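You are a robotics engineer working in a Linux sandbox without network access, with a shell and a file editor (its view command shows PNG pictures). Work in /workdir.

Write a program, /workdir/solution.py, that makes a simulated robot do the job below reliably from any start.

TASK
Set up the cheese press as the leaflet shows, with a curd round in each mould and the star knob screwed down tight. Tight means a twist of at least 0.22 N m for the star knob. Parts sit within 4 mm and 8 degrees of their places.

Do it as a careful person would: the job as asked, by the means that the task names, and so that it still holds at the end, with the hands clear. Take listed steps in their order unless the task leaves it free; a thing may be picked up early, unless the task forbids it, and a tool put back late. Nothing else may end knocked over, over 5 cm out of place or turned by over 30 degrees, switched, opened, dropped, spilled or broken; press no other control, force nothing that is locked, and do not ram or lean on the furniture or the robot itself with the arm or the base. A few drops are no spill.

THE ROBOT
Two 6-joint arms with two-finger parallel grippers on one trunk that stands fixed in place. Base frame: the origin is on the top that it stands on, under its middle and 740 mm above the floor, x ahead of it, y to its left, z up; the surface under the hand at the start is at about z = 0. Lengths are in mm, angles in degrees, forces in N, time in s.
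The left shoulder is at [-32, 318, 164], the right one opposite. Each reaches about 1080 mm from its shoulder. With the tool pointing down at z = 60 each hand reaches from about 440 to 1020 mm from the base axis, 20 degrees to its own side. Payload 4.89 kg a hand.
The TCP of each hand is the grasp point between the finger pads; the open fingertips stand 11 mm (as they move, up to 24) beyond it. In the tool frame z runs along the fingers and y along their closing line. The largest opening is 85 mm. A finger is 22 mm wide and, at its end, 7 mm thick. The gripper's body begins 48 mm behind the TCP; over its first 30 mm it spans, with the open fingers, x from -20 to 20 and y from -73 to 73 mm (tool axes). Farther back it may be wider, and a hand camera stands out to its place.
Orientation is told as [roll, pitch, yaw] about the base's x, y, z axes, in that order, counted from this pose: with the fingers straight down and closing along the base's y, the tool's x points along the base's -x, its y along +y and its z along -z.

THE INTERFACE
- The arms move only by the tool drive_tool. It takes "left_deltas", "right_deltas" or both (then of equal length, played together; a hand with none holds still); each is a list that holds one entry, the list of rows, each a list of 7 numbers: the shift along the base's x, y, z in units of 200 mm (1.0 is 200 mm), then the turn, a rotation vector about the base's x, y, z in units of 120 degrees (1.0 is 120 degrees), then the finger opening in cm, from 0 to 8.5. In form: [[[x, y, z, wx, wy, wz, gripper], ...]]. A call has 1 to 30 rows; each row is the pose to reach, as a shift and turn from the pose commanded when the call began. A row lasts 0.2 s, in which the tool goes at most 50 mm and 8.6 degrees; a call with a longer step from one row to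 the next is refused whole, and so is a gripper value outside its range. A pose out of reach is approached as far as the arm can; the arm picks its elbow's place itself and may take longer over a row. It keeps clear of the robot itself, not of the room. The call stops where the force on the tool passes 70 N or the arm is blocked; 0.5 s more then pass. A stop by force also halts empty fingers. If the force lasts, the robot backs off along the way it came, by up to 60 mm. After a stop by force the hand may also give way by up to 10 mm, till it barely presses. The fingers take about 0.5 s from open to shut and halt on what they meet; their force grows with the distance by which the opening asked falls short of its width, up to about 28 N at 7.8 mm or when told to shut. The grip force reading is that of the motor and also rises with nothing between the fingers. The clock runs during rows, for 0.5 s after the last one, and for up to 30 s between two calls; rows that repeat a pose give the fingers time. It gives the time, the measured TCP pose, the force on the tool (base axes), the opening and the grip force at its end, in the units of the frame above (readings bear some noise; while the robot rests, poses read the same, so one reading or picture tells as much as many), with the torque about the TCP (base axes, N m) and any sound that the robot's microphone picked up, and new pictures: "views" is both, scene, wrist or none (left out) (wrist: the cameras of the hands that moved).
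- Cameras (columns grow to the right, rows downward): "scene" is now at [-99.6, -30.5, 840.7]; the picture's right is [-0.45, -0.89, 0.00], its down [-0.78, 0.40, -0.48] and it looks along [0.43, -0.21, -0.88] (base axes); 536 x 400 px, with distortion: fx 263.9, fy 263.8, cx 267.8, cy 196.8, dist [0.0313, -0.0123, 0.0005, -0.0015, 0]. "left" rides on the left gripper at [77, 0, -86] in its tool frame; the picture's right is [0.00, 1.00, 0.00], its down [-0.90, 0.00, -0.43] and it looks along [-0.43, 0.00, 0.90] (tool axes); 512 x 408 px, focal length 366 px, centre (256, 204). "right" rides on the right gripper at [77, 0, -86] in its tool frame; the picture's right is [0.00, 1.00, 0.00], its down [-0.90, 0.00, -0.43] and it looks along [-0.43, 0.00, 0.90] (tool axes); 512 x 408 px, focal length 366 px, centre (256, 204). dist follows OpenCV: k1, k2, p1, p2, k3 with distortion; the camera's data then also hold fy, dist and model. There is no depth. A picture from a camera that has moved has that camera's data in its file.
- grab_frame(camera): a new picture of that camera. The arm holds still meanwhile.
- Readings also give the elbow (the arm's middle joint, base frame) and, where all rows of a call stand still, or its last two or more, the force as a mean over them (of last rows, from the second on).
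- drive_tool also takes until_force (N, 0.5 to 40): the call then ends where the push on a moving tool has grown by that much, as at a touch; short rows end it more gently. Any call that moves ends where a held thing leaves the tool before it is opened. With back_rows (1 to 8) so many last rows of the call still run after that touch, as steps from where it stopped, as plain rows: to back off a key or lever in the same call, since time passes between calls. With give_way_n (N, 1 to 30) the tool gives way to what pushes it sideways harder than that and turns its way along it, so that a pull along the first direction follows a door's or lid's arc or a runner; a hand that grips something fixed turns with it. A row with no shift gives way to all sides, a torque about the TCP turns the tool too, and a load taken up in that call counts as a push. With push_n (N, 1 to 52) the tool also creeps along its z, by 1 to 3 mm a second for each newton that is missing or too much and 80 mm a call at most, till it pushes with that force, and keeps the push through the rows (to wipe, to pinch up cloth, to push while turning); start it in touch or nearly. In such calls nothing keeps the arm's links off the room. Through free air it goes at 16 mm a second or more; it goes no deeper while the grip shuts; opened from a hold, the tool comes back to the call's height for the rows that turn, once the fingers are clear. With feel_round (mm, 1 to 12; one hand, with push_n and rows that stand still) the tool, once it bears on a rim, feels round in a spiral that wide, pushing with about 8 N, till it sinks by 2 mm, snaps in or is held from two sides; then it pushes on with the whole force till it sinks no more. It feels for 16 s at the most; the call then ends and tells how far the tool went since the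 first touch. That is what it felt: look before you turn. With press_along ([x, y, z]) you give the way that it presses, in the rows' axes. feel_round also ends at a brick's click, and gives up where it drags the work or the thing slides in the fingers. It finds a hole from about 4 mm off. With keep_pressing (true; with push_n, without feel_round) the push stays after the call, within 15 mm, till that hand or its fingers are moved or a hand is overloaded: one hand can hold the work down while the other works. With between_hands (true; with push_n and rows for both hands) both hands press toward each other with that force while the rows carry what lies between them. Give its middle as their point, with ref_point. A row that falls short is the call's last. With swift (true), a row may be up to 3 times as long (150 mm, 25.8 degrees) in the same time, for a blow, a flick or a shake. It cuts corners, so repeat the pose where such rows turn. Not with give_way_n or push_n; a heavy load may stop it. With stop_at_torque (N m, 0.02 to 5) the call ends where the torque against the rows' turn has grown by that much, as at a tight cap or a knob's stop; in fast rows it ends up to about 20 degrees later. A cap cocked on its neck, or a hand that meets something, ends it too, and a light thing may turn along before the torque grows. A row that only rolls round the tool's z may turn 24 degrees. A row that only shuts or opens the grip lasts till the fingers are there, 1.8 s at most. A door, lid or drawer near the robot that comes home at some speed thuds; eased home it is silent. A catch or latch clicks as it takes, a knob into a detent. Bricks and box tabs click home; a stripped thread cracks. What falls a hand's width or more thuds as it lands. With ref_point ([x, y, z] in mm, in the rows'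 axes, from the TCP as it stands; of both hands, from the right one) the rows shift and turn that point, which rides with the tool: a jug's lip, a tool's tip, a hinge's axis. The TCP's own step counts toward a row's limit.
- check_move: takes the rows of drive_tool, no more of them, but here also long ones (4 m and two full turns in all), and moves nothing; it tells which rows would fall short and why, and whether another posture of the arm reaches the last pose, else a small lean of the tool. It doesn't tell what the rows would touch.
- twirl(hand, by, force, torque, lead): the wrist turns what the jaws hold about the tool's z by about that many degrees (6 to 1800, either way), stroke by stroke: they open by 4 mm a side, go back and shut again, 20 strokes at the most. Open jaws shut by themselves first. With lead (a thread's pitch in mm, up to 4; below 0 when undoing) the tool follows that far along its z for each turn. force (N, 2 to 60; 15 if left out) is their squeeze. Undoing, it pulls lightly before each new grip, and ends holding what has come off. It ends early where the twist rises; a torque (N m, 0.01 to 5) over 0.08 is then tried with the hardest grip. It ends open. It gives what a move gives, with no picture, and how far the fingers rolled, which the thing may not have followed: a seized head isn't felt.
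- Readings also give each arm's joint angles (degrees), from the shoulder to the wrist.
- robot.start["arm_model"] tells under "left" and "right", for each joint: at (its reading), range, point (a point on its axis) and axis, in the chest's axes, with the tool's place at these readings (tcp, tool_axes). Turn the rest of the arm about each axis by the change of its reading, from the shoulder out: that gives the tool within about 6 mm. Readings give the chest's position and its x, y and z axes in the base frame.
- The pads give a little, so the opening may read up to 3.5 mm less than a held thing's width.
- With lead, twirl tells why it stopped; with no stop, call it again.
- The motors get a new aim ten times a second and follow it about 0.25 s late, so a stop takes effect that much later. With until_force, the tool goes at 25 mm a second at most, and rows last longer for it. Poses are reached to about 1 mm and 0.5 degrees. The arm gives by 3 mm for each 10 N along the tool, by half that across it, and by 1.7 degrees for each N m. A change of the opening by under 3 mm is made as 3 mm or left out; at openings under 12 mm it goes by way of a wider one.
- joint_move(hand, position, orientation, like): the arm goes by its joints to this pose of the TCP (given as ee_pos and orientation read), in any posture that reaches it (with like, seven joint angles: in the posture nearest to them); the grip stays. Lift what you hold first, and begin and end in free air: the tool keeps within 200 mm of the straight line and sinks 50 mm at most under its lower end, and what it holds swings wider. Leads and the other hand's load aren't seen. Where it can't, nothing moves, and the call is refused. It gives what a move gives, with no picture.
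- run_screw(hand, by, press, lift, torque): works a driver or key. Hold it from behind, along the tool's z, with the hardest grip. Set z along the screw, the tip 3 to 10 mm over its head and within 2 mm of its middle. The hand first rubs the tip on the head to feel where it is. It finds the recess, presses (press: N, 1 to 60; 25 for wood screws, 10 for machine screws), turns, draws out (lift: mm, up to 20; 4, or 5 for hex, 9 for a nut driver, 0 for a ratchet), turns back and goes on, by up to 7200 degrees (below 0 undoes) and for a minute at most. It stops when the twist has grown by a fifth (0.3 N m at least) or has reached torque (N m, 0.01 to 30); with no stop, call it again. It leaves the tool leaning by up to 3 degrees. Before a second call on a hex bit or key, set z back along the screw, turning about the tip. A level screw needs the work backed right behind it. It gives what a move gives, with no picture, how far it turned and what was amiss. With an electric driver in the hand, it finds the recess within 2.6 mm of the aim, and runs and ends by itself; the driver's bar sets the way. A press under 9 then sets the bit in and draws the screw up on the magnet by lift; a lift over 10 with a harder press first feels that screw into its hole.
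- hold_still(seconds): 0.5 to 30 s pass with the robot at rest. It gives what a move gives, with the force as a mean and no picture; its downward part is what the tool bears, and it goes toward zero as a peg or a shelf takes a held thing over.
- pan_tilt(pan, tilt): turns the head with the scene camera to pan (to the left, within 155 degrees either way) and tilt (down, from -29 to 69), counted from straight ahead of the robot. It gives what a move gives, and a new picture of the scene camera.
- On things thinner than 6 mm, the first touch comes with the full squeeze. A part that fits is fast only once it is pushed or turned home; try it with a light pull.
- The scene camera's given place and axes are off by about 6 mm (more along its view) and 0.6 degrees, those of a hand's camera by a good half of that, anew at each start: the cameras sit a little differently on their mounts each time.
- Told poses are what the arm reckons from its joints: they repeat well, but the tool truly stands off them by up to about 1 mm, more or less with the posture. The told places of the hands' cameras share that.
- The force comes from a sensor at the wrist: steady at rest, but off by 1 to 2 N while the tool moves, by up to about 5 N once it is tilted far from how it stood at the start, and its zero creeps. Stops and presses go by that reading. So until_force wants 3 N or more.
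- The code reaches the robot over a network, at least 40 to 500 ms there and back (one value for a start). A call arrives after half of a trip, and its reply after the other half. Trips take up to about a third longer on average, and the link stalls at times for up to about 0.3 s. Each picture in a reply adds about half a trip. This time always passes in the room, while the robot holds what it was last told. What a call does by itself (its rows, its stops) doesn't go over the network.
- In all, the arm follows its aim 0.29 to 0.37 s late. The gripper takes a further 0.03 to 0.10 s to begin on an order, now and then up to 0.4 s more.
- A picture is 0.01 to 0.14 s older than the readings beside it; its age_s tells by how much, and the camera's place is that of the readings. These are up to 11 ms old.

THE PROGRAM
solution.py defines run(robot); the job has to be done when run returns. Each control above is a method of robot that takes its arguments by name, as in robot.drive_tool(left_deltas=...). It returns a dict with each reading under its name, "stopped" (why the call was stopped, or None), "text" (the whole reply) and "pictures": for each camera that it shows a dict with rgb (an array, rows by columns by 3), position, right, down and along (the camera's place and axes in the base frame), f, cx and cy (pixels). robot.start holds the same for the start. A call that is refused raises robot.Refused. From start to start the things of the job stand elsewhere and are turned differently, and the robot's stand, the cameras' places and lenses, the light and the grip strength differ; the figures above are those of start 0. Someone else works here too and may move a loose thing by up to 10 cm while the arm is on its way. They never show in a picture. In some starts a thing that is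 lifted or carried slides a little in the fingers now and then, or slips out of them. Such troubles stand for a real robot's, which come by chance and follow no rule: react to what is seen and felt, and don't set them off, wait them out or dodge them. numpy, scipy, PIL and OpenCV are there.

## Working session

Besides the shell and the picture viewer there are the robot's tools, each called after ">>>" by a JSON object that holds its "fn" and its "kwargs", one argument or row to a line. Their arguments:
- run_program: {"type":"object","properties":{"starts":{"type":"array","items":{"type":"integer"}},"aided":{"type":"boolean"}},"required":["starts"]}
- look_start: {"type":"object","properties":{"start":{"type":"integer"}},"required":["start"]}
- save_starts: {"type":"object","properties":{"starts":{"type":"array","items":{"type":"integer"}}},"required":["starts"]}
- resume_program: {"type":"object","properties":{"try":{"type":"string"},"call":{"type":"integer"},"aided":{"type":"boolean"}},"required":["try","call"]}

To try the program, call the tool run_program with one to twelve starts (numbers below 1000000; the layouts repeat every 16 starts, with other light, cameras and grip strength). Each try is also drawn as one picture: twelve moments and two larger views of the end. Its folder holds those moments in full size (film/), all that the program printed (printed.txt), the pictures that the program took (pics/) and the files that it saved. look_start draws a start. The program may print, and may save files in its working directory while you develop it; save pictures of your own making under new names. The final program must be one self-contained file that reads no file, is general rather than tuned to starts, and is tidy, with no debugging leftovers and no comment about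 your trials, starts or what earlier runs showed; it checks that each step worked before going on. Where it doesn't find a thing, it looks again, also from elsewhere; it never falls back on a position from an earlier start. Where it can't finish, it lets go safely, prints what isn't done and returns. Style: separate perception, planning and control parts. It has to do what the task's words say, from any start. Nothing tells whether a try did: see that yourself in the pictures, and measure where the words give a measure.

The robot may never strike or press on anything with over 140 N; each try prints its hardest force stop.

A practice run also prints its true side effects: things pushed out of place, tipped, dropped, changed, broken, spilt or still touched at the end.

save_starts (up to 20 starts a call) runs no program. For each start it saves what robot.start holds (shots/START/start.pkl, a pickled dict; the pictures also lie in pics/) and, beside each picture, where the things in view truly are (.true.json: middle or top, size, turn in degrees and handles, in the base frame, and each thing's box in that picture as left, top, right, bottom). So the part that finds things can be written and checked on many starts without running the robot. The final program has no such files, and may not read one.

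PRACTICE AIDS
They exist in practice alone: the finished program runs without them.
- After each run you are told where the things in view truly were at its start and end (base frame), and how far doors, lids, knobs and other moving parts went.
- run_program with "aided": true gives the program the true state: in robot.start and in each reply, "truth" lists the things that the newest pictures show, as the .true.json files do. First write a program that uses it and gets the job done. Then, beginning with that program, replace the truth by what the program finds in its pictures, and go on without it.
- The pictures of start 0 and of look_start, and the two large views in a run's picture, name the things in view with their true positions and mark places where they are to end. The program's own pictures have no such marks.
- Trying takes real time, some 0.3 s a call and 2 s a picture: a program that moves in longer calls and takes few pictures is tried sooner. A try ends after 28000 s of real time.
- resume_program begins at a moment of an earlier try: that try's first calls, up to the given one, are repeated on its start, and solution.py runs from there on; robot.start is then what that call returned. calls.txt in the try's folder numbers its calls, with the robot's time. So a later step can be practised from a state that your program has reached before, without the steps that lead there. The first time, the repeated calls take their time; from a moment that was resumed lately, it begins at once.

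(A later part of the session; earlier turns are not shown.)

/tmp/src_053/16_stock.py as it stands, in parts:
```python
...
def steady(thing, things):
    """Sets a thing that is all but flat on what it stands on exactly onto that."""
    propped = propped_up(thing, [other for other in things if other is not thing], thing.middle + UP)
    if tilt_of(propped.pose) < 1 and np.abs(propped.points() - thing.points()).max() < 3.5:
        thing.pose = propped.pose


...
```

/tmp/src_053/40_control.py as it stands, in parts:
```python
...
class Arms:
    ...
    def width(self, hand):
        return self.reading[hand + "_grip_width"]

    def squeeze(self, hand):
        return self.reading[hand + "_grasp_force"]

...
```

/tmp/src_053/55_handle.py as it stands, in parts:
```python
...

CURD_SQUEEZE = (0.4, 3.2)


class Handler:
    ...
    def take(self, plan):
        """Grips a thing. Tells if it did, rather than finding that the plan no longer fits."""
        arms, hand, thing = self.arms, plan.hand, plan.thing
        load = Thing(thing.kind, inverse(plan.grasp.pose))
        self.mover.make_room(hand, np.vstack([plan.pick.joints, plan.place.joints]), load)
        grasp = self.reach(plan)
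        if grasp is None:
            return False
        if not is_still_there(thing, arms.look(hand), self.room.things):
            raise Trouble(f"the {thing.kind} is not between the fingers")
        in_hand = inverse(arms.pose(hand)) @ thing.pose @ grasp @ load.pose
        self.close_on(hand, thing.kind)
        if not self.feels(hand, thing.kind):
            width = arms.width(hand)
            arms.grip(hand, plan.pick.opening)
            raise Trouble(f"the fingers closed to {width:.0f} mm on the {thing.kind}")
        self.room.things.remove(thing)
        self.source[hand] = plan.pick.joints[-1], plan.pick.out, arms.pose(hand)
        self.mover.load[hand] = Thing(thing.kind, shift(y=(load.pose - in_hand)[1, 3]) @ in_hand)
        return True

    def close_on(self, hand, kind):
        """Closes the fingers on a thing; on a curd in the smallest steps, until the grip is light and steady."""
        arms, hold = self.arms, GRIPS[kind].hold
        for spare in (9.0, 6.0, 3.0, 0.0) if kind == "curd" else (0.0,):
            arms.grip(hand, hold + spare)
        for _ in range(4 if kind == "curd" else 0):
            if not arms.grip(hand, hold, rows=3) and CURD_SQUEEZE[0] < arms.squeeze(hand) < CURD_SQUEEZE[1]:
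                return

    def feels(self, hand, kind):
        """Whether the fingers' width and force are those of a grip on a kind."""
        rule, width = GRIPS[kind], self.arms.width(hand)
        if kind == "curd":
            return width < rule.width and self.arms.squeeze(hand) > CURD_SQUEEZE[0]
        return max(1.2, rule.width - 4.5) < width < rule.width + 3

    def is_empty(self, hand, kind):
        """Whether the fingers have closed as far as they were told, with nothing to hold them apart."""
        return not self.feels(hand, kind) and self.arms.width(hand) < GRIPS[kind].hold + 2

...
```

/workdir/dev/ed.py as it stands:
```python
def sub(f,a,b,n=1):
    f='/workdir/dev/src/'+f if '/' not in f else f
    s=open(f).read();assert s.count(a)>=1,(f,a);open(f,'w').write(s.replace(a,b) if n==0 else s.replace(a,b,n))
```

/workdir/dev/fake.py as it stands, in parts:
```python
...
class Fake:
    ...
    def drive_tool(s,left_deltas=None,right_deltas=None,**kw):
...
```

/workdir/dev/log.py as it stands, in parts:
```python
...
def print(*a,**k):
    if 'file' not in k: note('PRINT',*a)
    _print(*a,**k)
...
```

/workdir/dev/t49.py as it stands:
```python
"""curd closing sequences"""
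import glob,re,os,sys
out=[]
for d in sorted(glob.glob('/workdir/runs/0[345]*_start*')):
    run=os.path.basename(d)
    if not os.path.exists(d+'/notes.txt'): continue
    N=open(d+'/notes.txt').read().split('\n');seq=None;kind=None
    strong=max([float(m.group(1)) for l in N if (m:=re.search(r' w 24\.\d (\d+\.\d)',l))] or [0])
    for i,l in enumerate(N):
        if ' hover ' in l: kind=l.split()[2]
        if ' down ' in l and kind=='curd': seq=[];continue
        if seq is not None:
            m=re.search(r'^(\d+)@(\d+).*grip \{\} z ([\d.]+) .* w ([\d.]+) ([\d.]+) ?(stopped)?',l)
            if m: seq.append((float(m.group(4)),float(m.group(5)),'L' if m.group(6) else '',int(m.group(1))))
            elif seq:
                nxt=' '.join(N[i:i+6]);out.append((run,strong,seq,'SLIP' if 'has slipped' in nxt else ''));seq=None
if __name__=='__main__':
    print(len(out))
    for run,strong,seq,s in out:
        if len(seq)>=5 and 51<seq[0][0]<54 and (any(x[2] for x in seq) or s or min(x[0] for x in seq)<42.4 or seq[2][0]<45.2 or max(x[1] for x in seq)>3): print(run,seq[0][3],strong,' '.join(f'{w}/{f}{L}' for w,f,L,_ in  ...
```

```bash
cd /workdir; grep -n "^14[0-9]@\|^15[0-1]@" runs/053_start104/notes.txt | cut -c1-200;  grep -n "^15[4-9]@\|^16[0-4]@" runs/052_start107/notes.txt | cut -c1-200
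```

```text
65:141@328 locate curd [[0.78, 0.78], [0.74, 0.78], [0.74, 0.78], [0.74, 0.78], [0.74, 0.78], [0.74, 0.78], [0.74, 0.78]]
66:141@328 hover curd 2.8 [104.5  96.4  -0.1] 0.0
67:143@334        feel {'until_force': 5.0} z 57.0 F [-0.3, 0.2, 1.1] T [-0.01, -0.05, 0.02] w 67.3 0.1  
68:144@334 down 0.74 [0.4 0.2 0.5]
69:145@335        grip {} z 57.1 F [-0.2, 0.1, 1.0] T [0.01, -0.05, 0.03] w 52.4 0.1  
70:146@336        grip {} z 57.1 F [-0.1, 0.1, 0.8] T [0.0, -0.02, 0.01] w 49.0 0.0  
71:147@338        grip {} z 57.3 F [-0.4, 0.1, 1.5] T [0.0, -0.04, 0.02] w 44.8 0.7  
72:148@339        grip {} z 57.6 F [-0.6, -0.6, 3.6] T [-0.12, -0.09, 0.01] w 44.5 5.8 stopped in row 1 (right hand): the held thing left the tool; the commanded pose is now the measured one 
73:149@340        grip {} z 57.8 F [-0.2, 0.1, 1.6] T [-0.01, -0.04, 0.02] w 42.9 3.0  
74:151@342 held [0.63, 0.59, 0.64, 0.6] 30 0.64 [-0.7  0.2  1.1] [ 0.  0. -0.] 42.9
80:155@363 locate curd [[0.75, 0.75], [0.7, 0.74], [0.71, 0.75], [0.7, 0.74], [0.71, 0.75], [0.71, 0.75], [0.71, 0.75]]
81:155@363 hover curd 4.1 [ -32.7 -301.1   -0. ] 0.0
82:157@369        feel {'until_force': 5.0} z 57.6 F [0.0, -0.4, 0.5] T [0.09, 0.01, 0.02] w 68.5 0.1  
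83:158@369 down 0.72 [ 0.6 -0.4  0.3]
84:159@371        grip {} z 57.7 F [0.2, -0.5, 0.4] T [0.11, 0.03, 0.02] w 52.5 0.0  
85:160@372        grip {} z 57.6 F [0.2, -0.4, 0.4] T [0.08, 0.03, 0.03] w 49.1 0.0  
86:161@373        grip {} z 57.6 F [0.3, -0.1, 2.4] T [0.04, 0.06, 0.02] w 44.3 1.9  
87:162@374        grip {} z 57.2 F [0.6, 0.1, 0.6] T [0.04, 0.09, 0.03] w 43.7 2.1 stopped in row 1 (left hand): the held thing left the tool; the commanded pose is now the measured one 
88:163@375        grip {} z 57.2 F [0.5, 0.1, 0.2] T [0.04, 0.08, 0.02] w 43.7 1.6  
```

```bash
cd /workdir; cat > solution.py <<'EOF'
H = "right"
def run(robot):
    def grip(w, rows=1):
        o = robot.drive_tool(**{H + "_deltas": [[[0, 0, 0, 0, 0, 0, w / 10]] * rows]})
        return o[H + "_grip_width"], o[H + "_grasp_force"], "L" if o["stopped"] else ""
    def move(dz, w):
        rows = [[0, 0, dz * k / 3 / 200, 0, 0, 0, w / 10] for k in (1, 2, 3, 3, 3)]
        o = robot.drive_tool(**{H + "_deltas": [rows]})
        return o[H + "_grip_width"], o[H + "_grasp_force"], ("L" if o["stopped"] else "") + f" Fz {o[H + '_wrist_force'][2]}"
    for name, seq, n in (("R", (52, 49, 46), 12), ("C", (54, 51, 48, 45), 8)):
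        for _ in range(n):
            grip(62)
            out = [grip(w) for w in seq]
            hold = seq[-1]
            if out[-1][0] > 45.3:
                hold -= 3
                out.append(grip(hold))
            out.append(grip(hold, 3))
            out += [move(30, hold), move(-30, hold)]
            print(name, hold, " | ".join(f"{w}/{f}{l}" for w, f, l in out[len(seq) - 2:]))
    grip(62)
EOF
```

```text
(no output)
```

>>> {"fn": "resume_program", "kwargs": {
  "try": "053_start104",
  "call": 144
}}

```text
start 104: the program ran to its end; ended at 563 s after 160 calls; force stops 1, the hardest at 70 N; side effects: none; picture: runs/057_start104/film.png
truly, at the start (base frame, mm): drip pan middle [248.0, 253.0, 12.0], turned 4.0 degrees; cheese mould middle [238.0, 366.0, 28.0], turned 82.0 degrees; curd round middle [125.0, -177.0, 29.0], turned -91.0 degrees; wooden follower middle [102.0, 14.0, 26.0], turned -83.0 degrees; cheese mould middle [467.0, 245.0, 28.0], turned -91.0 degrees; curd round middle [105.0, 95.0, 23.0], turned 159.0 degrees; wooden follower middle [260.0, -179.0, 26.0], turned -89.0 degrees; press bar middle [436.0, 36.0, 8.0], turned -145.0 degrees; press spring middle [357.0, -85.0, 15.0], turned 29.0 degrees; thrust washer middle [525.0, -255.0, 5.0], turned 8.0 degrees; star knob middle [268.0, -306.0, 11.0], turned -139.0 degrees; leaflet middle [672.0, 103.0, 133.0], turned -78.0 degrees; drying board middle [354.0, -220.0, 14.0], turned -90.0 degrees; mortar middle [769.0, -545.0, 45.0], turned -20.0 degrees
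truly, at the end (base frame, mm): drip pan middle [234.0, 50.0, 37.0], turned 91.0 degrees; cheese mould middle [234.0, -1.0, 57.0], turned -173.0 degrees; curd round middle [125.0, -177.0, 29.0], turned -91.0 degrees; wooden follower middle [102.0, 14.0, 26.0], turned -83.0 degrees; cheese mould middle [233.0, 102.0, 57.0], turned -75.0 degrees; curd round middle [103.0, 101.0, 23.0], turned 153.0 degrees; wooden follower middle [260.0, -179.0, 26.0], turned -89.0 degrees; press bar middle [436.0, 36.0, 8.0], turned -145.0 degrees; thrust washer middle [525.0, -255.0, 5.0], turned 8.0 degrees; star knob middle [268.0, -306.0, 11.0], turned -139.0 degrees; press base middle [234.0, 50.0, 91.0], turned -90.0 degrees; cheese slate middle [147.0, -193.0, 3.0], turned -100.0 degrees
R 46 49.0/0.1 | 44.8/1.2 | 44.8/0.9 | 44.8/0.6 Fz -0.2 | 44.8/0.6 Fz 0.8
R 43 48.6/0.1 | 46.0/0.3 | 43.7/1.0L | 43.3/0.7 | 43.3/1.4 Fz -0.6 | 43.3/1.0 Fz 0.8
R 43 49.0/0.0 | 46.0/0.0 | 43.7/0.8L | 43.3/0.3 | 43.3/0.7 Fz 0.1 | 43.3/0.5 Fz 1.2
R 43 49.0/0.0 | 46.0/0.0 | 42.6/0.8 | 42.6/1.2 | 42.6/1.3 Fz -0.8 | 42.6/0.8 Fz 0.2
R 43 49.0/0.0 | 46.4/0.0 | 42.2/1.0 | 42.2/1.9 | 42.2/0.7 Fz -0.5 | 42.2/1.6L Fz 1.5
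R 43 49.0/0.0 | 46.0/0.0 | 42.6/1.3 | 42.6/0.9 | 42.2/0.1L Fz 0.8 | 42.9/3.2 Fz 3.0
R 43 49.0/0.0 | 46.4/0.0 | 43.3/0.1L | 43.3/0.3 | 43.7/0.8 Fz -0.3 | 43.3/0.7 Fz 1.8
R 43 49.8/0.1 | 46.4/0.0 | 41.4/1.2 | 41.4/1.2 | 41.4/0.7 Fz 0.5 | 41.4/0.5 Fz -0.1
R 43 48.6/0.0 | 45.6/0.1 | 42.9/0.6 | 43.3/1.2 | 42.9/0.6 Fz 0.0 | 42.9/0.8 Fz 2.2
R 43 48.6/0.0 | 46.0/0.1 | 43.3/0.9 | 43.7/1.2 | 43.7/1.0 Fz -0.7 | 43.3/0.0 Fz 6.2
R 43 49.0/0.5 | 46.4/1.4 | 43.7/0.7 | 43.7/1.2 | 43.3/0.1 Fz 0.2 | 43.7/0.8 Fz 6.1
R 43 49.8/0.2 | 46.4/0.2 | 43.7/0.1L | 44.1/0.8 | 43.7/0.0 Fz 0.6 | 43.7/0.0L Fz 1.3
C 45 48.3/0.1 | 44.8/0.2 | 44.8/0.4 | 44.8/0.1 Fz 0.7 | 44.8/0.3 Fz 2.8
C 45 48.6/0.1 | 44.8/0.0 | 44.8/0.2 | 44.8/0.0 Fz 0.0 | 44.8/0.2 Fz 2.3
C 45 47.9/0.2 | 44.8/0.8 | 44.8/0.2 | 44.8/0.1 Fz 0.3 | 44.8/0.7 Fz 3.5
C 45 47.9/0.0 | 44.8/0.1 | 44.8/0.1 | 44.8/0.1 Fz 0.2 | 45.2/0.3 Fz 2.3
C 45 47.9/0.1 | 45.2/0.0 | 45.2/0.1 | 45.2/0.1 Fz 1.4 | 45.2/0.2 Fz 0.9
C 45 47.9/0.0 | 45.2/0.1 | 45.2/0.1 | 45.2/0.2 Fz 0.7 | 45.2/0.1 Fz 1.3
C 45 47.9/0.2 | 45.2/0.0 | 45.2/0.0 | 45.2/0.1 Fz 0.7 | 45.2/0.2 Fz 1.9
C 45 47.9/0.1 | 45.2/0.1 | 45.2/0.2 | 45.2/0.0 Fz 0.4 | 45.2/0.5 Fz 1.2
```

```bash
cd /workdir/dev; python3 - <<'EOF'
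from ed import sub
sub('src/55_handle.py','''    def close_on(self, hand, kind):
        """Closes the fingers on a thing; on a curd in the smallest steps, until the grip is light and steady."""
        arms, hold = self.arms, GRIPS[kind].hold
        for spare in (9.0, 6.0, 3.0, 0.0) if kind == "curd" else (0.0,):
            arms.grip(hand, hold + spare)
        for _ in range(4 if kind == "curd" else 0):
            if not arms.grip(hand, hold, rows=3) and CURD_SQUEEZE[0] < arms.squeeze(hand) < CURD_SQUEEZE[1]:
                return
''','''    def close_gently(self, hand, hold):
        """Closes the fingers by their smallest whole steps, never past an opening, to a light and steady grip."""
        arms = self.arms
        for _ in range(3):
            for steps in (3, 2, 1):
                arms.grip(hand, hold + steps * FINGER_STEP)
            if arms.width(hand) > hold + 0.75 * FINGER_STEP:
                arms.grip(hand, hold)
                break
            if arms.squeeze(hand) > FAIR_SQUEEZE:
                break
        for _ in range(4):
            stopped = arms.grip(hand, arms.opening[hand], rows=3)
            if not stopped and LEAST_SQUEEZE < arms.squeeze(hand) < MOST_SQUEEZE:
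                return
''')
sub('src/55_handle.py','CURD_SQUEEZE = (0.4, 3.2)\n','FINGER_STEP = 3.0\nLEAST_SQUEEZE, FAIR_SQUEEZE, MOST_SQUEEZE = 0.4, 1.1, 3.2\n')
sub('src/55_handle.py','''        self.close_on(hand, thing.kind)
''','''        close = self.close_gently if thing.kind == "curd" else arms.grip
        close(hand, GRIPS[thing.kind].hold)
''')
sub('src/55_handle.py','self.arms.squeeze(hand) > CURD_SQUEEZE[0]','self.arms.squeeze(hand) > LEAST_SQUEEZE')
sub('src/55_handle.py','self.arms.width(hand) < GRIPS[kind].hold + 2','self.arms.width(hand) < self.arms.opening[hand] + 2')
EOF
grep -n "close_on\|CURD_SQ" src/*.py log.py; grep -n "is_empty\|\.opening" src/*.py; python3 build.py log.py
```

```text
src/10_view.py:62:        self.told, self.lens, self.tool, self.opening = pose, lens, tool, opening
src/10_view.py:89:            covered |= hidden(eye, points, self.tool, hand_slabs(self.opening)[FINGER_SLABS], 1.5)
src/16_stock.py:298:    squashed = view.tool @ np.diag([1, (view.opening + 0.5) / 48 if load.kind == "curd" else 1, 1, 1])
src/16_stock.py:313:    pinch = shift(z=finger_reach(view.opening) - 6)
src/16_stock.py:320:    note("held", [round(float(r[0]), 2) for r in results[:4]], len(results), round(share, 2), (pose - load.pose)[:3, 3], turn_between(load.pose, pose), view.opening)
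src/40_control.py:10:        self.opening, self.shortfalls = dict.fromkeys(HANDS, WIDE_OPEN), 0
src/40_control.py:39:                                np.full(len(poses), self.opening[hand] / 10)])
src/40_control.py:87:        self.opening[hand] = float(np.clip(opening, 0, WIDE_OPEN))
src/40_control.py:93:        self.opening[hand] = self.width(hand)
src/45_moves.py:30:        return space.route(self.arms.joints(hand), goal, self.arms.opening[hand], self.load[hand], caution)
src/45_moves.py:50:        free = joints[self.space(hand).travel_margins(joints, self.arms.opening[hand]) > 5]
src/45_moves.py:62:        rests = rests[self.space(other).travel_margins(rests, self.arms.opening[other], self.load[other]) > 5]
src/55_handle.py:44:        arms.opening[hand] = plan.pick.opening
src/55_handle.py:87:            arms.grip(hand, plan.pick.opening)
src/55_handle.py:106:            stopped = arms.grip(hand, arms.opening[hand], rows=3)
src/55_handle.py:117:    def is_empty(self, hand, kind):
src/55_handle.py:119:        return not self.feels(hand, kind) and self.arms.width(hand) < self.arms.opening[hand] + 2
src/55_handle.py:124:        (share, pose), empty = place_in_hand(load, view), self.is_empty(hand, load.kind)
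src/55_handle.py:150:        self.arms.grip(hand, max(GRIPS[thing.kind].release, self.arms.opening[hand]))
```

>>> {"fn": "run_program", "kwargs": {
  "starts": [113,114,116,117,120,121,122,123]
}}

```text
start 113: the program ran to its end; ended at 2057 s after 780 calls; force stops 0; side effects: none; picture: runs/058_start113/film.png
truly, at the start (base frame, mm): drip pan middle [32.0, -204.0, 12.0], turned -123.0 degrees; cheese mould middle [386.0, -204.0, 28.0], turned 121.0 degrees; curd round middle [394.0, -618.0, 26.0], turned 140.0 degrees; wooden follower middle [357.0, -455.0, 26.0], turned -46.0 degrees; cheese mould middle [230.0, -20.0, 28.0], turned 175.0 degrees; curd round middle [296.0, -609.0, 26.0], turned -36.0 degrees; wooden follower middle [695.0, -275.0, 26.0], turned 32.0 degrees; press bar middle [358.0, -68.0, 8.0], turned -142.0 degrees; press spring middle [429.0, -102.0, 15.0], turned -50.0 degrees; thrust washer middle [522.0, -216.0, 5.0], turned 44.0 degrees; star knob middle [541.0, -562.0, 11.0], turned -142.0 degrees; leaflet middle [558.0, 143.0, 133.0], turned -33.0 degrees; cheese slate middle [313.0, -550.0, 3.0], turned -39.0 degrees; drying board middle [547.0, -400.0, 14.0], turned -45.0 degrees; press base middle [271.0, -294.0, 91.0], turned -45.0 degrees
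truly, at the end (base frame, mm): wooden follower middle [695.0, -275.0, 26.0], turned 32.0 degrees; press bar middle [358.0, -68.0, 8.0], turned -142.0 degrees; press spring middle [429.0, -102.0, 15.0], turned -50.0 degrees; thrust washer middle [522.0, -216.0, 5.0], turned 44.0 degrees; milk jug middle [229.0, 505.0, 50.0], turned -33.0 degrees; mortar middle [1070.0, -337.0, 45.0], turned 25.0 degrees; drying board middle [547.0, -400.0, 14.0], turned -45.0 degrees
Setback: the right arm was stopped: stopped in row 8 (right hand): the held thing left the tool; the commanded pose is now the measured one.
Setback: the curd has slipped out of the fingers.
A viewpoint was left out: there is no free way for the right arm.
Setback: the right arm was stopped: stopped in row 15 (right hand): the held thing left the tool; the commanded pose is now the measured one.
Setback: the curd has slipped out of the fingers.
Setback: the curd was not found.
A viewpoint was left out: there is no free way for the left arm.
Setback: the curd was not found.
A viewpoint was left out: there is no free way for the left arm.
Setback: the curd was not found.
A viewpoint was left out: there is no free way for the left arm.
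Setback: the curd was not found.
Stopped: the curd could not be fitted. Not done: curd, follower, follower, bar, spring, washer, knob.

start 114: the program ran to its end; ended at 806 s after 321 calls; force stops 0; side effects: none; picture: runs/058_start114/film.png
truly, at the start (base frame, mm): drip pan middle [-3.0, -179.0, 12.0], turned 52.0 degrees; cheese mould middle [348.0, -186.0, 28.0], turned 25.0 degrees; curd round middle [558.0, -535.0, 23.0], turned 84.0 degrees; wooden follower middle [478.0, -243.0, 26.0], turned -68.0 degrees; cheese mould middle [384.0, -47.0, 28.0], turned 151.0 degrees; curd round middle [222.0, -542.0, 23.0], turned 122.0 degrees; wooden follower middle [658.0, -325.0, 26.0], turned -148.0 degrees; press bar middle [178.0, -69.0, 8.0], turned -167.0 degrees; press spring middle [432.0, -396.0, 15.0], turned -169.0 degrees; thrust washer middle [440.0, -540.0, 11.0], turned -142.0 degrees; star knob middle [381.0, -449.0, 17.0], turned 2.0 degrees; leaflet middle [592.0, 103.0, 133.0], turned -32.0 degrees; cheese slate middle [411.0, -490.0, 3.0], turned -45.0 degrees
truly, at the end (base frame, mm): drip pan middle [271.0, -296.0, 37.0], turned 135.0 degrees; cheese mould middle [308.0, -333.0, 57.0], turned 39.0 degrees; curd round middle [307.0, -334.0, 56.0], turned 81.0 degrees; wooden follower middle [307.0, -332.0, 104.0], turned -83.0 degrees; cheese mould middle [235.0, -259.0, 57.0], turned 61.0 degrees; curd round middle [236.0, -260.0, 55.0], turned 1.0 degrees; wooden follower middle [234.0, -258.0, 104.0], turned -134.0 degrees; press bar middle [270.0, -295.0, 120.0], turned 134.0 degrees; press spring middle [270.0, -296.0, 143.0], turned -170.0 degrees; thrust washer middle [270.0, -295.0, 163.0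], turned 173.0 degrees; star knob middle [270.0, -295.0, 178.0], turned -76.0 degrees; press base middle [270.0, -295.0, 91.0], turned -46.0 degrees; cheese slate middle [411.0, -490.0, 3.0], turned -45.0 degrees; drying board middle [547.0, -400.0, 14.0], turned -45.0 degrees
The press is set up and its knob is tight.

start 116: the program ran to its end; ended at 895 s after 343 calls; force stops 0; side effects: none; picture: runs/058_start116/film.png
truly, at the start (base frame, mm): drip pan middle [2.0, -222.0, 12.0], turned -95.0 degrees; cheese mould middle [197.0, -98.0, 28.0], turned -13.0 degrees; curd round middle [415.0, -482.0, 23.0], turned 100.0 degrees; wooden follower middle [510.0, -588.0, 26.0], turned 52.0 degrees; cheese mould middle [225.0, 15.0, 28.0], turned 166.0 degrees; curd round middle [273.0, -589.0, 29.0], turned 14.0 degrees; wooden follower middle [606.0, -307.0, 26.0], turned 175.0 degrees; press bar middle [378.0, -244.0, 8.0], turned -39.0 degrees; press spring middle [424.0, -160.0, 15.0], turned -94.0 degrees; thrust washer middle [458.0, -400.0, 5.0], turned 71.0 degrees; star knob middle [513.0, -333.0, 19.0], turned 140.0 degrees; leaflet middle [609.0, 33.0, 133.0], turned -60.0 degrees; press base middle [271.0, -294.0, 91.0], turned -45.0 degrees; cheese slate middle [277.0, -535.0, 3.0], turned -54.0 degrees; drying board middle [568.0, -399.0, 14.0], turned -45.0 degrees
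truly, at the end (base frame, mm): drip pan middle [270.0, -294.0, 37.0], turned 135.0 degrees; cheese mould middle [233.0, -257.0, 57.0], turned 82.0 degrees; wooden follower middle [233.0, -257.0, 104.0], turned 82.0 degrees; cheese mould middle [307.0, -330.0, 57.0], turned -25.0 degrees; wooden follower middle [307.0, -331.0, 104.0], turned -156.0 degrees; press bar middle [270.0, -296.0, 120.0], turned -45.0 degrees; press spring middle [272.0, -296.0, 143.0], turned -140.0 degrees; thrust washer middle [271.0, -295.0, 163.0], turned 115.0 degrees; star knob middle [270.0, -294.0, 178.0], turned 22.0 degrees; press base middle [270.0, -294.0, 91.0], turned -45.0 degrees; cheese slate middle [277.0, -535.0, 3.0], turned -54.0 degrees
Setback: the hand was stopped on its way to the mould.
The press is set up and its knob is tight.

start 117: the program ran to its end; ended at 856 s after 330 calls; force stops 0; side effects: cp curd1 broken; picture: runs/058_start117/film.png
truly, at the start (base frame, mm): drip pan middle [115.0, 160.0, 12.0], turned -124.0 degrees; cheese mould middle [-94.0, -59.0, 28.0], turned 120.0 degrees; curd round middle [441.0, -474.0, 23.0], turned 105.0 degrees; wooden follower middle [610.0, -339.0, 26.0], turned -63.0 degrees; cheese mould middle [286.0, 9.0, 28.0], turned 53.0 degrees; wooden follower middle [594.0, -190.0, 26.0], turned 176.0 degrees; press bar middle [38.0, -184.0, 8.0], turned -47.0 degrees; press spring middle [316.0, -94.0, 15.0], turned 80.0 degrees; thrust washer middle [407.0, -132.0, 13.0], turned 156.0 degrees; star knob middle [383.0, -284.0, 11.0], turned -162.0 degrees; leaflet middle [567.0, 206.0, 133.0], turned -56.0 degrees; drying board middle [449.0, -207.0, 14.0], turned -42.0 degrees;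 press base middle [201.0, -153.0, 91.0], turned -45.0 degrees; cheese slate middle [340.0, -349.0, 3.0], turned -45.0 degrees
truly, at the end (base frame, mm): drip pan middle [200.0, -152.0, 37.0], turned 136.0 degrees; cheese mould middle [163.0, -115.0, 57.0], turned 30.0 degrees; wooden follower middle [163.0, -115.0, 104.0], turned -18.0 degrees; cheese mould middle [238.0, -188.0, 57.0], turned 77.0 degrees; wooden follower middle [238.0, -187.0, 101.0], turned 149.0 degrees; press bar middle [201.0, -152.0, 119.0], turned -44.0 degrees; press spring middle [201.0, -152.0, 142.0], turned 79.0 degrees; star knob middle [200.0, -152.0, 177.0], turned 146.0 degrees; press base middle [200.0, -152.0, 91.0], turned -45.0 degrees; cheese slate middle [340.0, -349.0, 3.0], turned -45.0 degrees; drying board middle [449.0, -207.0, 14.0], turned -42.0 degrees
Setback: no hand can take the washer as it was seen.
The press is set up and its knob is tight.

start 120: the program ran to its end; ended at 977 s after 361 calls; force stops 0; side effects: none; picture: runs/058_start120/film.png
truly, at the start (base frame, mm): drip pan middle [248.0, 253.0, 12.0], turned 4.0 degrees; cheese mould middle [238.0, 366.0, 28.0], turned 82.0 degrees; curd round middle [125.0, -177.0, 29.0], turned -91.0 degrees; wooden follower middle [102.0, 14.0, 26.0], turned -83.0 degrees; cheese mould middle [467.0, 245.0, 28.0], turned -91.0 degrees; curd round middle [105.0, 95.0, 23.0], turned 159.0 degrees; wooden follower middle [260.0, -179.0, 26.0], turned -89.0 degrees; press bar middle [436.0, 36.0, 8.0], turned -145.0 degrees; press spring middle [357.0, -85.0, 15.0], turned 29.0 degrees; thrust washer middle [525.0, -255.0, 5.0], turned 8.0 degrees; star knob middle [268.0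, -306.0, 11.0], turned -139.0 degrees; leaflet middle [672.0, 103.0, 133.0], turned -78.0 degrees; drying board middle [354.0, -220.0, 14.0], turned -90.0 degrees; mortar middle [769.0, -545.0, 45.0], turned -20.0 degrees; press base middle [234.0, 50.0, 91.0], turned -90.0 degrees
truly, at the end (base frame, mm): drip pan middle [234.0, 49.0, 37.0], turned 91.0 degrees; cheese mould middle [233.0, 102.0, 57.0], turned 97.0 degrees; wooden follower middle [232.0, 102.0, 104.0], turned -83.0 degrees; cheese mould middle [235.0, -3.0, 57.0], turned -90.0 degrees; wooden follower middle [235.0, -2.0, 104.0], turned -98.0 degrees; press bar middle [234.0, 51.0, 120.0], turned -88.0 degrees; press spring middle [235.0, 51.0, 143.0], turned 61.0 degrees; star knob middle [234.0, 50.0, 178.0], turned 106.0 degrees; press base middle [234.0, 50.0, 91.0], turned -90.0 degrees; cheese slate middle [147.0, -193.0, 3.0], turned -100.0 degrees; drying board middle [354.0, -220.0, 14.0], turned -90.0 degrees
Setback: the right arm was stopped: stopped in row 17 (right hand): the held thing left the tool; the commanded pose is now the measured one.
Setback: the right arm was stopped: stopped in row 5 (right hand): the held thing left the tool; the commanded pose is now the measured one.
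Setback: the follower has slipped out of the fingers.
The press is set up and its knob is tight.

start 121: the program ran to its end; ended at 1691 s after 641 calls; force stops 0; side effects: none; picture: runs/058_start121/film.png
truly, at the start (base frame, mm): drip pan middle [51.0, -157.0, 12.0], turned 49.0 degrees; cheese mould middle [213.0, -22.0, 28.0], turned 42.0 degrees; curd round middle [453.0, -460.0, 23.0], turned -140.0 degrees; wooden follower middle [461.0, -216.0, 26.0], turned -70.0 degrees; cheese mould middle [238.0, 131.0, 28.0], turned -41.0 degrees; wooden follower middle [422.0, -111.0, 26.0], turned 70.0 degrees; press bar middle [352.0, 54.0, 8.0], turned 62.0 degrees; press spring middle [379.0, -550.0, 15.0], turned -110.0 degrees; thrust washer middle [389.0, -53.0, 5.0], turned 56.0 degrees; star knob middle [572.0, -326.0, 19.0], turned 9.0 degrees; cheese slate middle [257.0, -442.0, 3.0], turned -75.0 degrees; press base middle [272.0, -223.0, 91.0], turned -45.0 degrees; leaflet middle [637.0, 80.0, 133.0], turned -45.0 degrees; drying board middle [596.0, -304.0, 14.0], turned -37.0 degrees
truly, at the end (base frame, mm): drip pan middle [272.0, -224.0, 37.0], turned -45.0 degrees; cheese mould middle [234.0, -188.0, 57.0], turned 178.0 degrees; curd round middle [309.0, -259.0, 56.0], turned -62.0 degrees; wooden follower middle [461.0, -216.0, 26.0], turned -70.0 degrees; cheese mould middle [308.0, -261.0, 57.0], turned 19.0 degrees; curd round middle [244.0, -242.0, 66.0], turned -89.0 degrees; wooden follower middle [422.0, -111.0, 26.0], turned 70.0 degrees; press bar middle [352.0, 54.0, 8.0], turned 62.0 degrees; press spring middle [379.0, -550.0, 15.0], turned -110.0 degrees; thrust washer middle [389.0,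 -53.0, 5.0], turned 56.0 degrees; star knob middle [572.0, -326.0, 19.0], turned 9.0 degrees
 held thing left the tool; the commanded pose is now the measured one.
Setback: the curd has slipped out of the fingers.
A viewpoint was left out: there is no free way for the left arm.
A viewpoint was left out: there is no free way for the left arm.
A viewpoint was left out: there is no free way for the left arm.
A viewpoint was left out: there is no free way for the left arm.
A viewpoint was left out: there is no free way for the left arm.
A viewpoint was left out: there is no free way for the left arm.
A viewpoint was left out: there is no free way for the left arm.
A viewpoint was left out: there is no free way for the left arm.
A viewpoint was left out: there is no free way for the left arm.
A viewpoint was left out: there is no free way for the left arm.
A viewpoint was left out: there is no free way for the left arm.
A viewpoint was left out: there is no free way for the left arm.
A viewpoint was left out: there is no free way for the left arm.
A viewpoint was left out: there is no free way for the left arm.
A viewpoint was left out: there is no free way for the left arm.
A viewpoint was left out: there is no free way for the left arm.
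A viewpoint was left out: there is no free way for the left arm.
A viewpoint was left out: there is no free way for the left arm.
A viewpoint was left out: there is no free way for the left arm.
A viewpoint was left out: there is no free way for the left arm.
A viewpoint was left out: there is no free way for the left arm.
A viewpoint was left out: there is no free way for the left arm.
A viewpoint was left out: there is no free way for the left arm.
A viewpoint was left out: there is no free way for the left arm.
A viewpoint was left out: there is no free way for the left arm.
A viewpoint was left out: there is no free way for the left arm.
A viewpoint was left out: there is no free way for the left arm.
A viewpoint was left out: there is no free way for the left arm.
A viewpoint was left out: there is no free way for the left arm.
A viewpoint was left out: there is no free way for the left arm.
A viewpoint was left out: there is no free way for the left arm.
A viewpoint was left out: there is no free way for the left arm.
A viewpoint was left out: there is no free way for the left arm.
Setback: the curd was not found.
Setback: the curd was not found.
Setback: the curd was not found.
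Setback: the curd was not found.
Stopped: the curd could not be fitted. Not done: curd, follower, follower, bar, spring, washer, knob.

start 122: the program ran to its end; ended at 757 s after 317 calls; force stops 0; side effects: none; picture: runs/058_start122/film.png
truly, at the start (base frame, mm): drip pan middle [25.0, 169.0, 12.0], turned -179.0 degrees; cheese mould middle [451.0, -135.0, 28.0], turned -152.0 degrees; curd round middle [246.0, -332.0, 27.0], turned 0.0 degrees; wooden follower middle [279.0, -220.0, 26.0], turned -90.0 degrees; cheese mould middle [327.0, 200.0, 28.0], turned -83.0 degrees; curd round middle [547.0, -311.0, 23.0], turned -106.0 degrees; wooden follower middle [-4.0, -181.0, 26.0], turned 55.0 degrees; press bar middle [355.0, -44.0, 8.0], turned -91.0 degrees; thrust washer middle [426.0, -337.0, 5.0], turned 5.0 degrees; star knob middle [251.0, -420.0, 11.0], turned -83.0 degrees; leaflet middle [754.0, -12.0, 133.0], turned -85.0 degrees; drying board middle [354.0, -320.0, 14.0], turned -90.0 degrees; cheese slate middle [194.0, -288.0, 3.0], turned -90.0 degrees; press base middle [234.0, -50.0, 91.0], turned -90.0 degrees
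truly, at the end (base frame, mm): drip pan middle [234.0, -49.0, 37.0], turned 90.0 degrees; cheese mould middle [234.0, 3.0, 57.0], turned 179.0 degrees; curd round middle [234.0, 3.0, 55.0], turned 106.0 degrees; wooden follower middle [233.0, -101.0, 104.0], turned -60.0 degrees; cheese mould middle [233.0, -101.0, 57.0], turned -83.0 degrees; wooden follower middle [234.0, 3.0, 104.0], turned 40.0 degrees; press bar middle [234.0, -49.0, 120.0], turned -91.0 degrees; press spring middle [234.0, -50.0, 143.0], turned 90.0 degrees; star knob middle [234.0, -50.0, 178.0], turned 170.0 degrees; press base middle [234.0, -50.0, 91.0], turned -90.0 degrees; cheese slate middle [194.0, -287.0, 3.0], turned -90.0 degrees; drying board middle [354.0, -320.0, 14.0], turned -90.0 degrees
The press is set up and its knob is tight.

start 123: the program ran to its end; ended at 901 s after 322 calls; force stops 0; side effects: none; picture: runs/058_start123/film.png
truly, at the start (base frame, mm): drip pan middle [60.0, 251.0, 12.0], turned 169.0 degrees; cheese mould middle [276.0, 191.0, 28.0], turned -52.0 degrees; curd round middle [206.0, -397.0, 23.0], turned -171.0 degrees; wooden follower middle [292.0, -432.0, 26.0], turned 59.0 degrees; cheese mould middle [422.0, 233.0, 28.0], turned 58.0 degrees; curd round middle [-31.0, -301.0, 23.0], turned -179.0 degrees; wooden follower middle [229.0, -255.0, 26.0], turned -90.0 degrees; press bar middle [372.0, -62.0, 8.0], turned 68.0 degrees; press spring middle [284.0, -97.0, 15.0], turned 84.0 degrees; thrust washer middle [221.0, -167.0, 5.0], turned 95.0 degrees; star knob middle [7.0, -105.0, 11.0], turned 59.0 degrees; leaflet middle [680.0, -50.0, 133.0], turned -73.0 degrees; drying board middle [304.0, -270.0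, 14.0], turned -90.0 degrees; mortar middle [719.0, -595.0, 45.0], turned -20.0 degrees
truly, at the end (base frame, mm): drip pan middle [184.0, -1.0, 37.0], turned -89.0 degrees; cheese mould middle [184.0, -54.0, 57.0], turned -22.0 degrees; curd round middle [183.0, 49.0, 56.0], turned 26.0 degrees; wooden follower middle [183.0, 51.0, 104.0], turned 74.0 degrees; cheese mould middle [183.0, 50.0, 57.0], turned 73.0 degrees; wooden follower middle [185.0, -53.0, 104.0], turned -90.0 degrees; press bar middle [184.0, 0.0, 120.0], turned 91.0 degrees; press spring middle [183.0, 0.0, 143.0], turned 73.0 degrees; thrust washer middle [184.0, 0.0, 163.0], turned 74.0 degrees; star knob middle [184.0, 0.0, 178.0], turned -78.0 degrees; press base middle [184.0, 0.0, 91.0], turned -90.0 degrees; cheese slate middle [144.0, -237.0, 3.0], turned -90.0 degrees; drying board middle [304.0, -270.0, 14.0], turned -90.0 degrees
The press is set up and its knob is tight.
```

```bash
cd /workdir/dev; for s in 113 117 121; do echo "=== $s"; grep -n "STEP\|Setback\|hover curd\|grip {}\|held \|left the tool" ../runs/058_start$s/notes.txt | awk '/STEP.*curd/{f=1} /STEP.*follower/{f=0} f' | cut -c1-190 | head -70; done
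```

```text
=== 113
61:143@359 STEP curd
65:146@371 hover curd 2.7 [ 299.  -606.2    3.7] 10.4
68:150@379        grip {} z 59.7 F [-0.3, -1.0, -0.5] T [0.15, -0.04, 0.03] w 52.1 0.1  
69:151@381        grip {} z 59.7 F [-0.2, -1.1, -0.2] T [0.16, -0.03, 0.03] w 49.0 0.0  
70:152@383        grip {} z 59.8 F [-0.2, -1.2, -0.2] T [0.14, -0.02, 0.03] w 46.4 1.0  
71:153@384        grip {} z 60.1 F [-0.6, -1.0, 0.7] T [0.13, -0.03, 0.02] w 43.3 1.3  
72:154@386        grip {} z 60.1 F [-0.5, -1.2, 0.5] T [0.15, -0.05, 0.02] w 43.3 1.8  
73:156@388 held [0.55, 0.46, 0.55, 0.47] 30 0.55 [0.  0.2 0. ] [-0. -0.  0.] 43.3
74:157@391        play {} z 233.8 F [-0.5, -0.9, -0.6] T [0.14, -0.07, -0.01] w 42.6 0.1 stopped in row 8 (right hand): the held thing left the tool; the commanded pose is now the measured o
75:157@391 PRINT Setback: the right arm was stopped: stopped in row 8 (right hand): the held thing left the tool; the commanded pose is now the measured one.
76:158@391 held [0.11, 0.01, 0.1, 0.02] 80 0.11 [ 0.2 -0.2  0. ] [ 0.  0. -0.] 42.6
77:159@393        grip {} z 233.8 F [-0.4, -1.1, -0.4] T [0.15, -0.06, -0.01] w 57.4 0.0  
78:159@393 PRINT Setback: the curd has slipped out of the fingers.
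92:255@663 hover curd 3.2 [ 391.3 -615.3    3.2] 9.0
95:259@671        grip {} z 59.6 F [-0.8, -0.9, -0.7] T [0.13, -0.12, -0.01] w 52.4 0.0  
96:260@672        grip {} z 59.6 F [-0.7, -1.1, -0.7] T [0.17, -0.11, -0.01] w 49.0 0.1  
97:261@674        grip {} z 59.6 F [-0.6, -1.5, -0.5] T [0.17, -0.09, -0.01] w 46.7 0.7  
98:262@675        grip {} z 59.9 F [-0.8, -1.3, 0.2] T [0.18, -0.13, -0.01] w 43.3 1.6  
99:263@676        grip {} z 59.9 F [-0.6, -1.2, 0.1] T [0.16, -0.11, -0.01] w 43.3 1.2  
100:265@678 held [0.76, 0.67, 0.76, 0.67] 6 0.76 [ 0.2 -0.5 -0.1] [-0.1 -0.   0. ] 43.3
101:266@683        play {} z 216.7 F [-0.5, -2.0, -0.2] T [0.29, -0.09, -0.01] w 42.6 0.0 stopped in row 15 (right hand): the held thing left the tool; the commanded pose is now the measured
102:266@683 PRINT Setback: the right arm was stopped: stopped in row 15 (right hand): the held thing left the tool; the commanded pose is now the measured one.
103:267@683 held [0.08, 0.01, 0.12, 0.02] 80 0.12 [ 1.6  0.7 -0. ] [-0. -0.  0.] 42.6
104:268@686        grip {} z 216.7 F [-0.4, -2.1, -0.4] T [0.3, -0.07, -0.02] w 57.8 0.1  
105:268@686 PRINT Setback: the curd has slipped out of the fingers.
116:361@947 hover curd 1.4 [ 399.2 -488.    -0.2] 0.0
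119:365@955        grip {} z 57.4 F [-0.6, -1.5, -1.0] T [0.21, -0.1, 0.03] w 52.4 0.0  
120:366@957        grip {} z 57.4 F [-0.5, -1.2, -1.1] T [0.17, -0.08, 0.04] w 49.8 0.0  
121:367@959        grip {} z 57.1 F [-1.2, -0.7, -1.2] T [0.1, -0.16, 0.03] w 46.0 0.1 stopped in row 1 (right hand): the held thing left the tool; the commanded pose is now the measured one
122:368@960        grip {} z 57.2 F [-1.2, -1.0, -0.1] T [0.13, -0.15, 0.02] w 43.7 2.2  
123:369@961        grip {} z 57.2 F [-0.8, -0.9, -0.2] T [0.11, -0.13, 0.03] w 43.7 1.4  
124:371@963 held [0.7, 0.61, 0.7, 0.61] 6 0.7 [-0.2 -1.  -0. ] [0.  0.1 0. ] 43.7
125:373@966 held [0.74, 0.64, 0.74, 0.64] 6 0.74 [-0.2  0.2 -0.1] [0.  0.1 0. ] 43.7
128:376@974 held [0.74, 0.65, 0.74, 0.64] 6 0.74 [ 0.1  0.1 -0.1] [0.  0.1 0. ] 43.7
135:381@983        grip {} z 110.4 F [-0.3, -1.9, -0.2] T [0.27, -0.04, 0.03] w 57.8 0.1  
137:383@986 STEP curd
146:473@1217 PRINT Setback: the curd was not found.
159:575@1492 PRINT Setback: the curd was not found.
172:677@1770 PRINT Setback: the curd was not found.
185:780@2057 PRINT Setback: the curd was not found.
=== 117
61:137@312 STEP curd
66:143@334 hover curd 1.4 [ 228.  -344.2   -0.4] 0.0
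69:147@341        grip {} z 57.0 F [-0.4, 0.0, 0.3] T [-0.01, -0.05, 0.03] w 52.0 0.0  
70:148@342        grip {} z 57.0 F [-0.4, -0.1, 0.5] T [-0.02, -0.04, 0.03] w 48.8 0.2  
71:149@344        grip {} z 57.2 F [-0.1, 0.0, 1.0] T [-0.01, -0.02, 0.02] w 46.4 0.6  
72:150@345        grip {} z 57.4 F [-0.3, -0.1, 1.2] T [0.01, -0.05, 0.02] w 43.2 2.5  
73:151@346        grip {} z 57.5 F [-0.1, 0.0, 1.4] T [0.02, -0.03, 0.02] w 43.2 2.1  
74:153@348 held [0.71, 0.61, 0.71, 0.61] 6 0.71 [-0.3  0.5 -0. ] [ 0.  0. -0.] 43.2
75:155@350 held [0.72, 0.64, 0.73, 0.65] 6 0.73 [-0.3 -0.3 -0.1] [ 0.  0. -0.] 43.2
78:158@356 held [0.72, 0.63, 0.72, 0.63] 6 0.72 [ 0.2 -0.1 -0. ] [ 0.  0. -0.] 43.2
85:163@364        grip {} z 110.2 F [-0.3, 0.2, 0.1] T [-0.04, -0.04, 0.0] w 57.1 0.2  
87:165@367 STEP curd
91:168@376 hover curd 1.9 [ 441.1 -475.2   -0.2] 0.0
94:172@383        grip {} z 57.3 F [0.4, 0.0, 0.5] T [0.03, 0.03, 0.03] w 52.0 0.1  
95:173@384        grip {} z 57.2 F [0.2, 0.2, 0.6] T [0.0, -0.01, 0.03] w 48.8 0.1  
96:174@386        grip {} z 57.2 F [0.6, 0.0, 0.6] T [0.02, 0.04, 0.03] w 46.4 0.6  
97:175@387        grip {} z 57.4 F [0.2, 0.0, 1.2] T [0.03, 0.02, 0.04] w 43.2 2.6  
98:176@388        grip {} z 57.4 F [0.6, 0.0, 1.1] T [0.02, 0.06, 0.03] w 43.2 2.3  
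99:178@390 held [0.64, 0.57, 0.63, 0.56] 30 0.64 [-0.   0.1  0.1] [ 0.  0. -0.] 43.2
100:180@394 held [0.71, 0.62, 0.71, 0.61] 6 0.71 [ 0.4 -0.7  0. ] [ 0.  0. -0.] 43.2
103:183@400 held [0.72, 0.63, 0.72, 0.62] 6 0.72 [0.1 0.3 0. ] [ 0.  0. -0.] 43.2
110:188@408        grip {} z 110.2 F [0.2, -0.2, 0.4] T [0.06, 0.02, 0.01] w 57.1 0.0  
=== 121
74:149@382 STEP curd
78:152@394 hover curd 4.2 [ 451.2 -460.5   -0.2] 0.0
81:156@402        grip {} z 57.5 F [0.0, 0.4, 1.0] T [-0.06, 0.0, 0.01] w 52.1 0.1  
82:157@403        grip {} z 57.5 F [0.1, 0.5, 1.0] T [-0.07, 0.01, 0.01] w 49.3 0.1  
83:158@405        grip {} z 57.5 F [0.2, 0.3, 0.8] T [-0.04, 0.01, 0.01] w 46.5 0.4  
84:159@406        grip {} z 57.7 F [0.1, 0.4, 1.6] T [-0.05, 0.02, 0.02] w 44.0 1.3  
85:160@407        grip {} z 57.1 F [0.1, -0.3, 0.8] T [0.02, 0.03, 0.01] w 44.0 1.1 stopped in row 3 (right hand): the held thing left the tool; the commanded pose is now the measured one 
86:161@408        grip {} z 57.1 F [0.1, 0.0, 0.4] T [0.0, 0.02, 0.01] w 43.7 1.5  
87:163@410 held [0.6, 0.54, 0.59, 0.54] 30 0.6 [-0.5  0.3 -0. ] [ 0. -0. -0.] 43.7
88:165@414 held [0.61, 0.58, 0.62, 0.58] 30 0.62 [ 0.3 -0.6 -0.1] [ 0.  0. -0.] 43.7
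91:168@422 held [0.62, 0.65, 0.61, 0.65] 6 0.69 [ 0.6  0.  -1.1] [-0.   0.7 -0. ] 43.7
98:173@431        grip {} z 109.0 F [0.5, 0.7, 0.7] T [-0.11, 0.08, 0.02] w 57.7 0.1  
100:175@434 STEP curd
104:178@445 hover curd 1.7 [ 205.6 -433.6    4. ] 12.4
107:182@452        grip {} z 62.8 F [0.6, 0.9, -0.2] T [-0.12, 0.08, 0.01] w 52.4 0.0  
108:183@454        grip {} z 62.8 F [0.5, 0.7, -0.1] T [-0.09, 0.07, 0.02] w 49.3 0.1  
109:184@456        grip {} z 62.2 F [0.7, 0.3, -0.3] T [-0.06, 0.09, 0.01] w 47.1 0.1 stopped in row 1 (left hand): the held thing left the tool; the commanded pose is now the measured one 
110:185@457        grip {} z 63.2 F [0.0, 0.7, 1.5] T [-0.07, 0.09, 0.0] w 43.1 2.5  
111:186@459        grip {} z 62.8 F [0.4, 0.5, 0.8] T [-0.1, 0.09, 0.01] w 43.1 2.1  
112:188@460 held [0.69, 0.59, 0.7, 0.59] 6 0.7 [-1.2  1.   0.3] [ 0.  0. -0.] 43.1
113:189@466        play {} z 251.6 F [0.7, 0.1, -0.3] T [-0.01, 0.1, 0.01] w 42.5 0.1 stopped in row 21 (left hand): the held thing left the tool; the commanded pose is now the measured one 
114:189@466 PRINT Setback: the left arm was stopped: stopped in row 21 (left hand): the held thing left the tool; the commanded pose is now the measured one.
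115:190@466 held [0.21, 0.12, 0.22, 0.14] 80 0.22 [ 0.4 -0.4 -0.1] [-0. -0.  0.] 42.5
116:191@469        grip {} z 251.6 F [0.5, -0.2, -0.5] T [0.02, 0.05, 0.02] w 57.4 0.1  
117:191@469 PRINT Setback: the curd has slipped out of the fingers.
194:330@920 PRINT Setback: the curd was not found.
207:436@1179 PRINT Setback: the curd was not found.
220:537@1438 PRINT Setback: the curd was not found.
233:641@1690 PRINT Setback: the curd was not found.
```

```bash
cd /workdir/dev; python3 - <<'EOF'
import t49
for run,strong,seq,s in t49.out:
    if run.startswith('058'): print(run,seq[0][3],strong,' '.join(f'{w}/{f}{L}' for w,f,L,_ in seq),s)
EOF
```

```text
058_start113 150 0 52.1/0.1 49.0/0.0 46.4/1.0 43.3/1.3 43.3/1.8 SLIP
058_start113 259 0 52.4/0.0 49.0/0.1 46.7/0.7 43.3/1.6 43.3/1.2 SLIP
058_start113 365 0 52.4/0.0 49.8/0.0 46.0/0.1L 43.7/2.2 43.7/1.4 
058_start114 146 33.6 52.1/0.1 49.1/0.1 46.4/0.9 43.5/1.7L 43.2/1.4L 43.2/1.0 
058_start114 171 33.6 52.4/0.0 49.1/0.1 46.4/0.9 43.5/2.2L 43.5/2.0 
058_start116 163 34.5 52.0/0.0 49.2/0.1 46.4/0.7 44.0/1.6 44.0/1.4 
058_start116 189 34.5 52.8/0.1 48.8/0.2 46.0/0.9 43.6/2.6 43.6/1.5 
058_start117 147 20.3 52.0/0.0 48.8/0.2 46.4/0.6 43.2/2.5 43.2/2.1 
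058_start117 172 20.3 52.0/0.1 48.8/0.1 46.4/0.6 43.2/2.6 43.2/2.3 
058_start120 156 0 52.0/0.1 49.1/0.2 46.4/0.4 42.8/1.8 42.8/1.3 
058_start120 180 0 51.7/0.1 48.8/0.1 46.1/0.8 42.8/2.3 42.8/2.6 
058_start121 156 0 52.1/0.1 49.3/0.1 46.5/0.4 44.0/1.3 44.0/1.1L 43.7/1.5 
058_start121 182 0 52.4/0.0 49.3/0.1 47.1/0.1L 43.1/2.5 43.1/2.1 SLIP
058_start122 146 33.0 51.8/0.0 49.3/0.1 46.4/0.4 43.2/1.6 43.2/2.2 
058_start122 170 33.0 51.8/0.2 48.6/0.1 46.1/1.2L 42.9/2.3 42.9/2.4 
058_start123 147 0 52.4/0.0 49.2/0.1 46.7/0.3L 43.5/1.9 43.5/1.7 
058_start123 171 0 52.4/0.1 49.6/0.1 48.8/0.1L 43.5/2.1 43.5/1.2 
```

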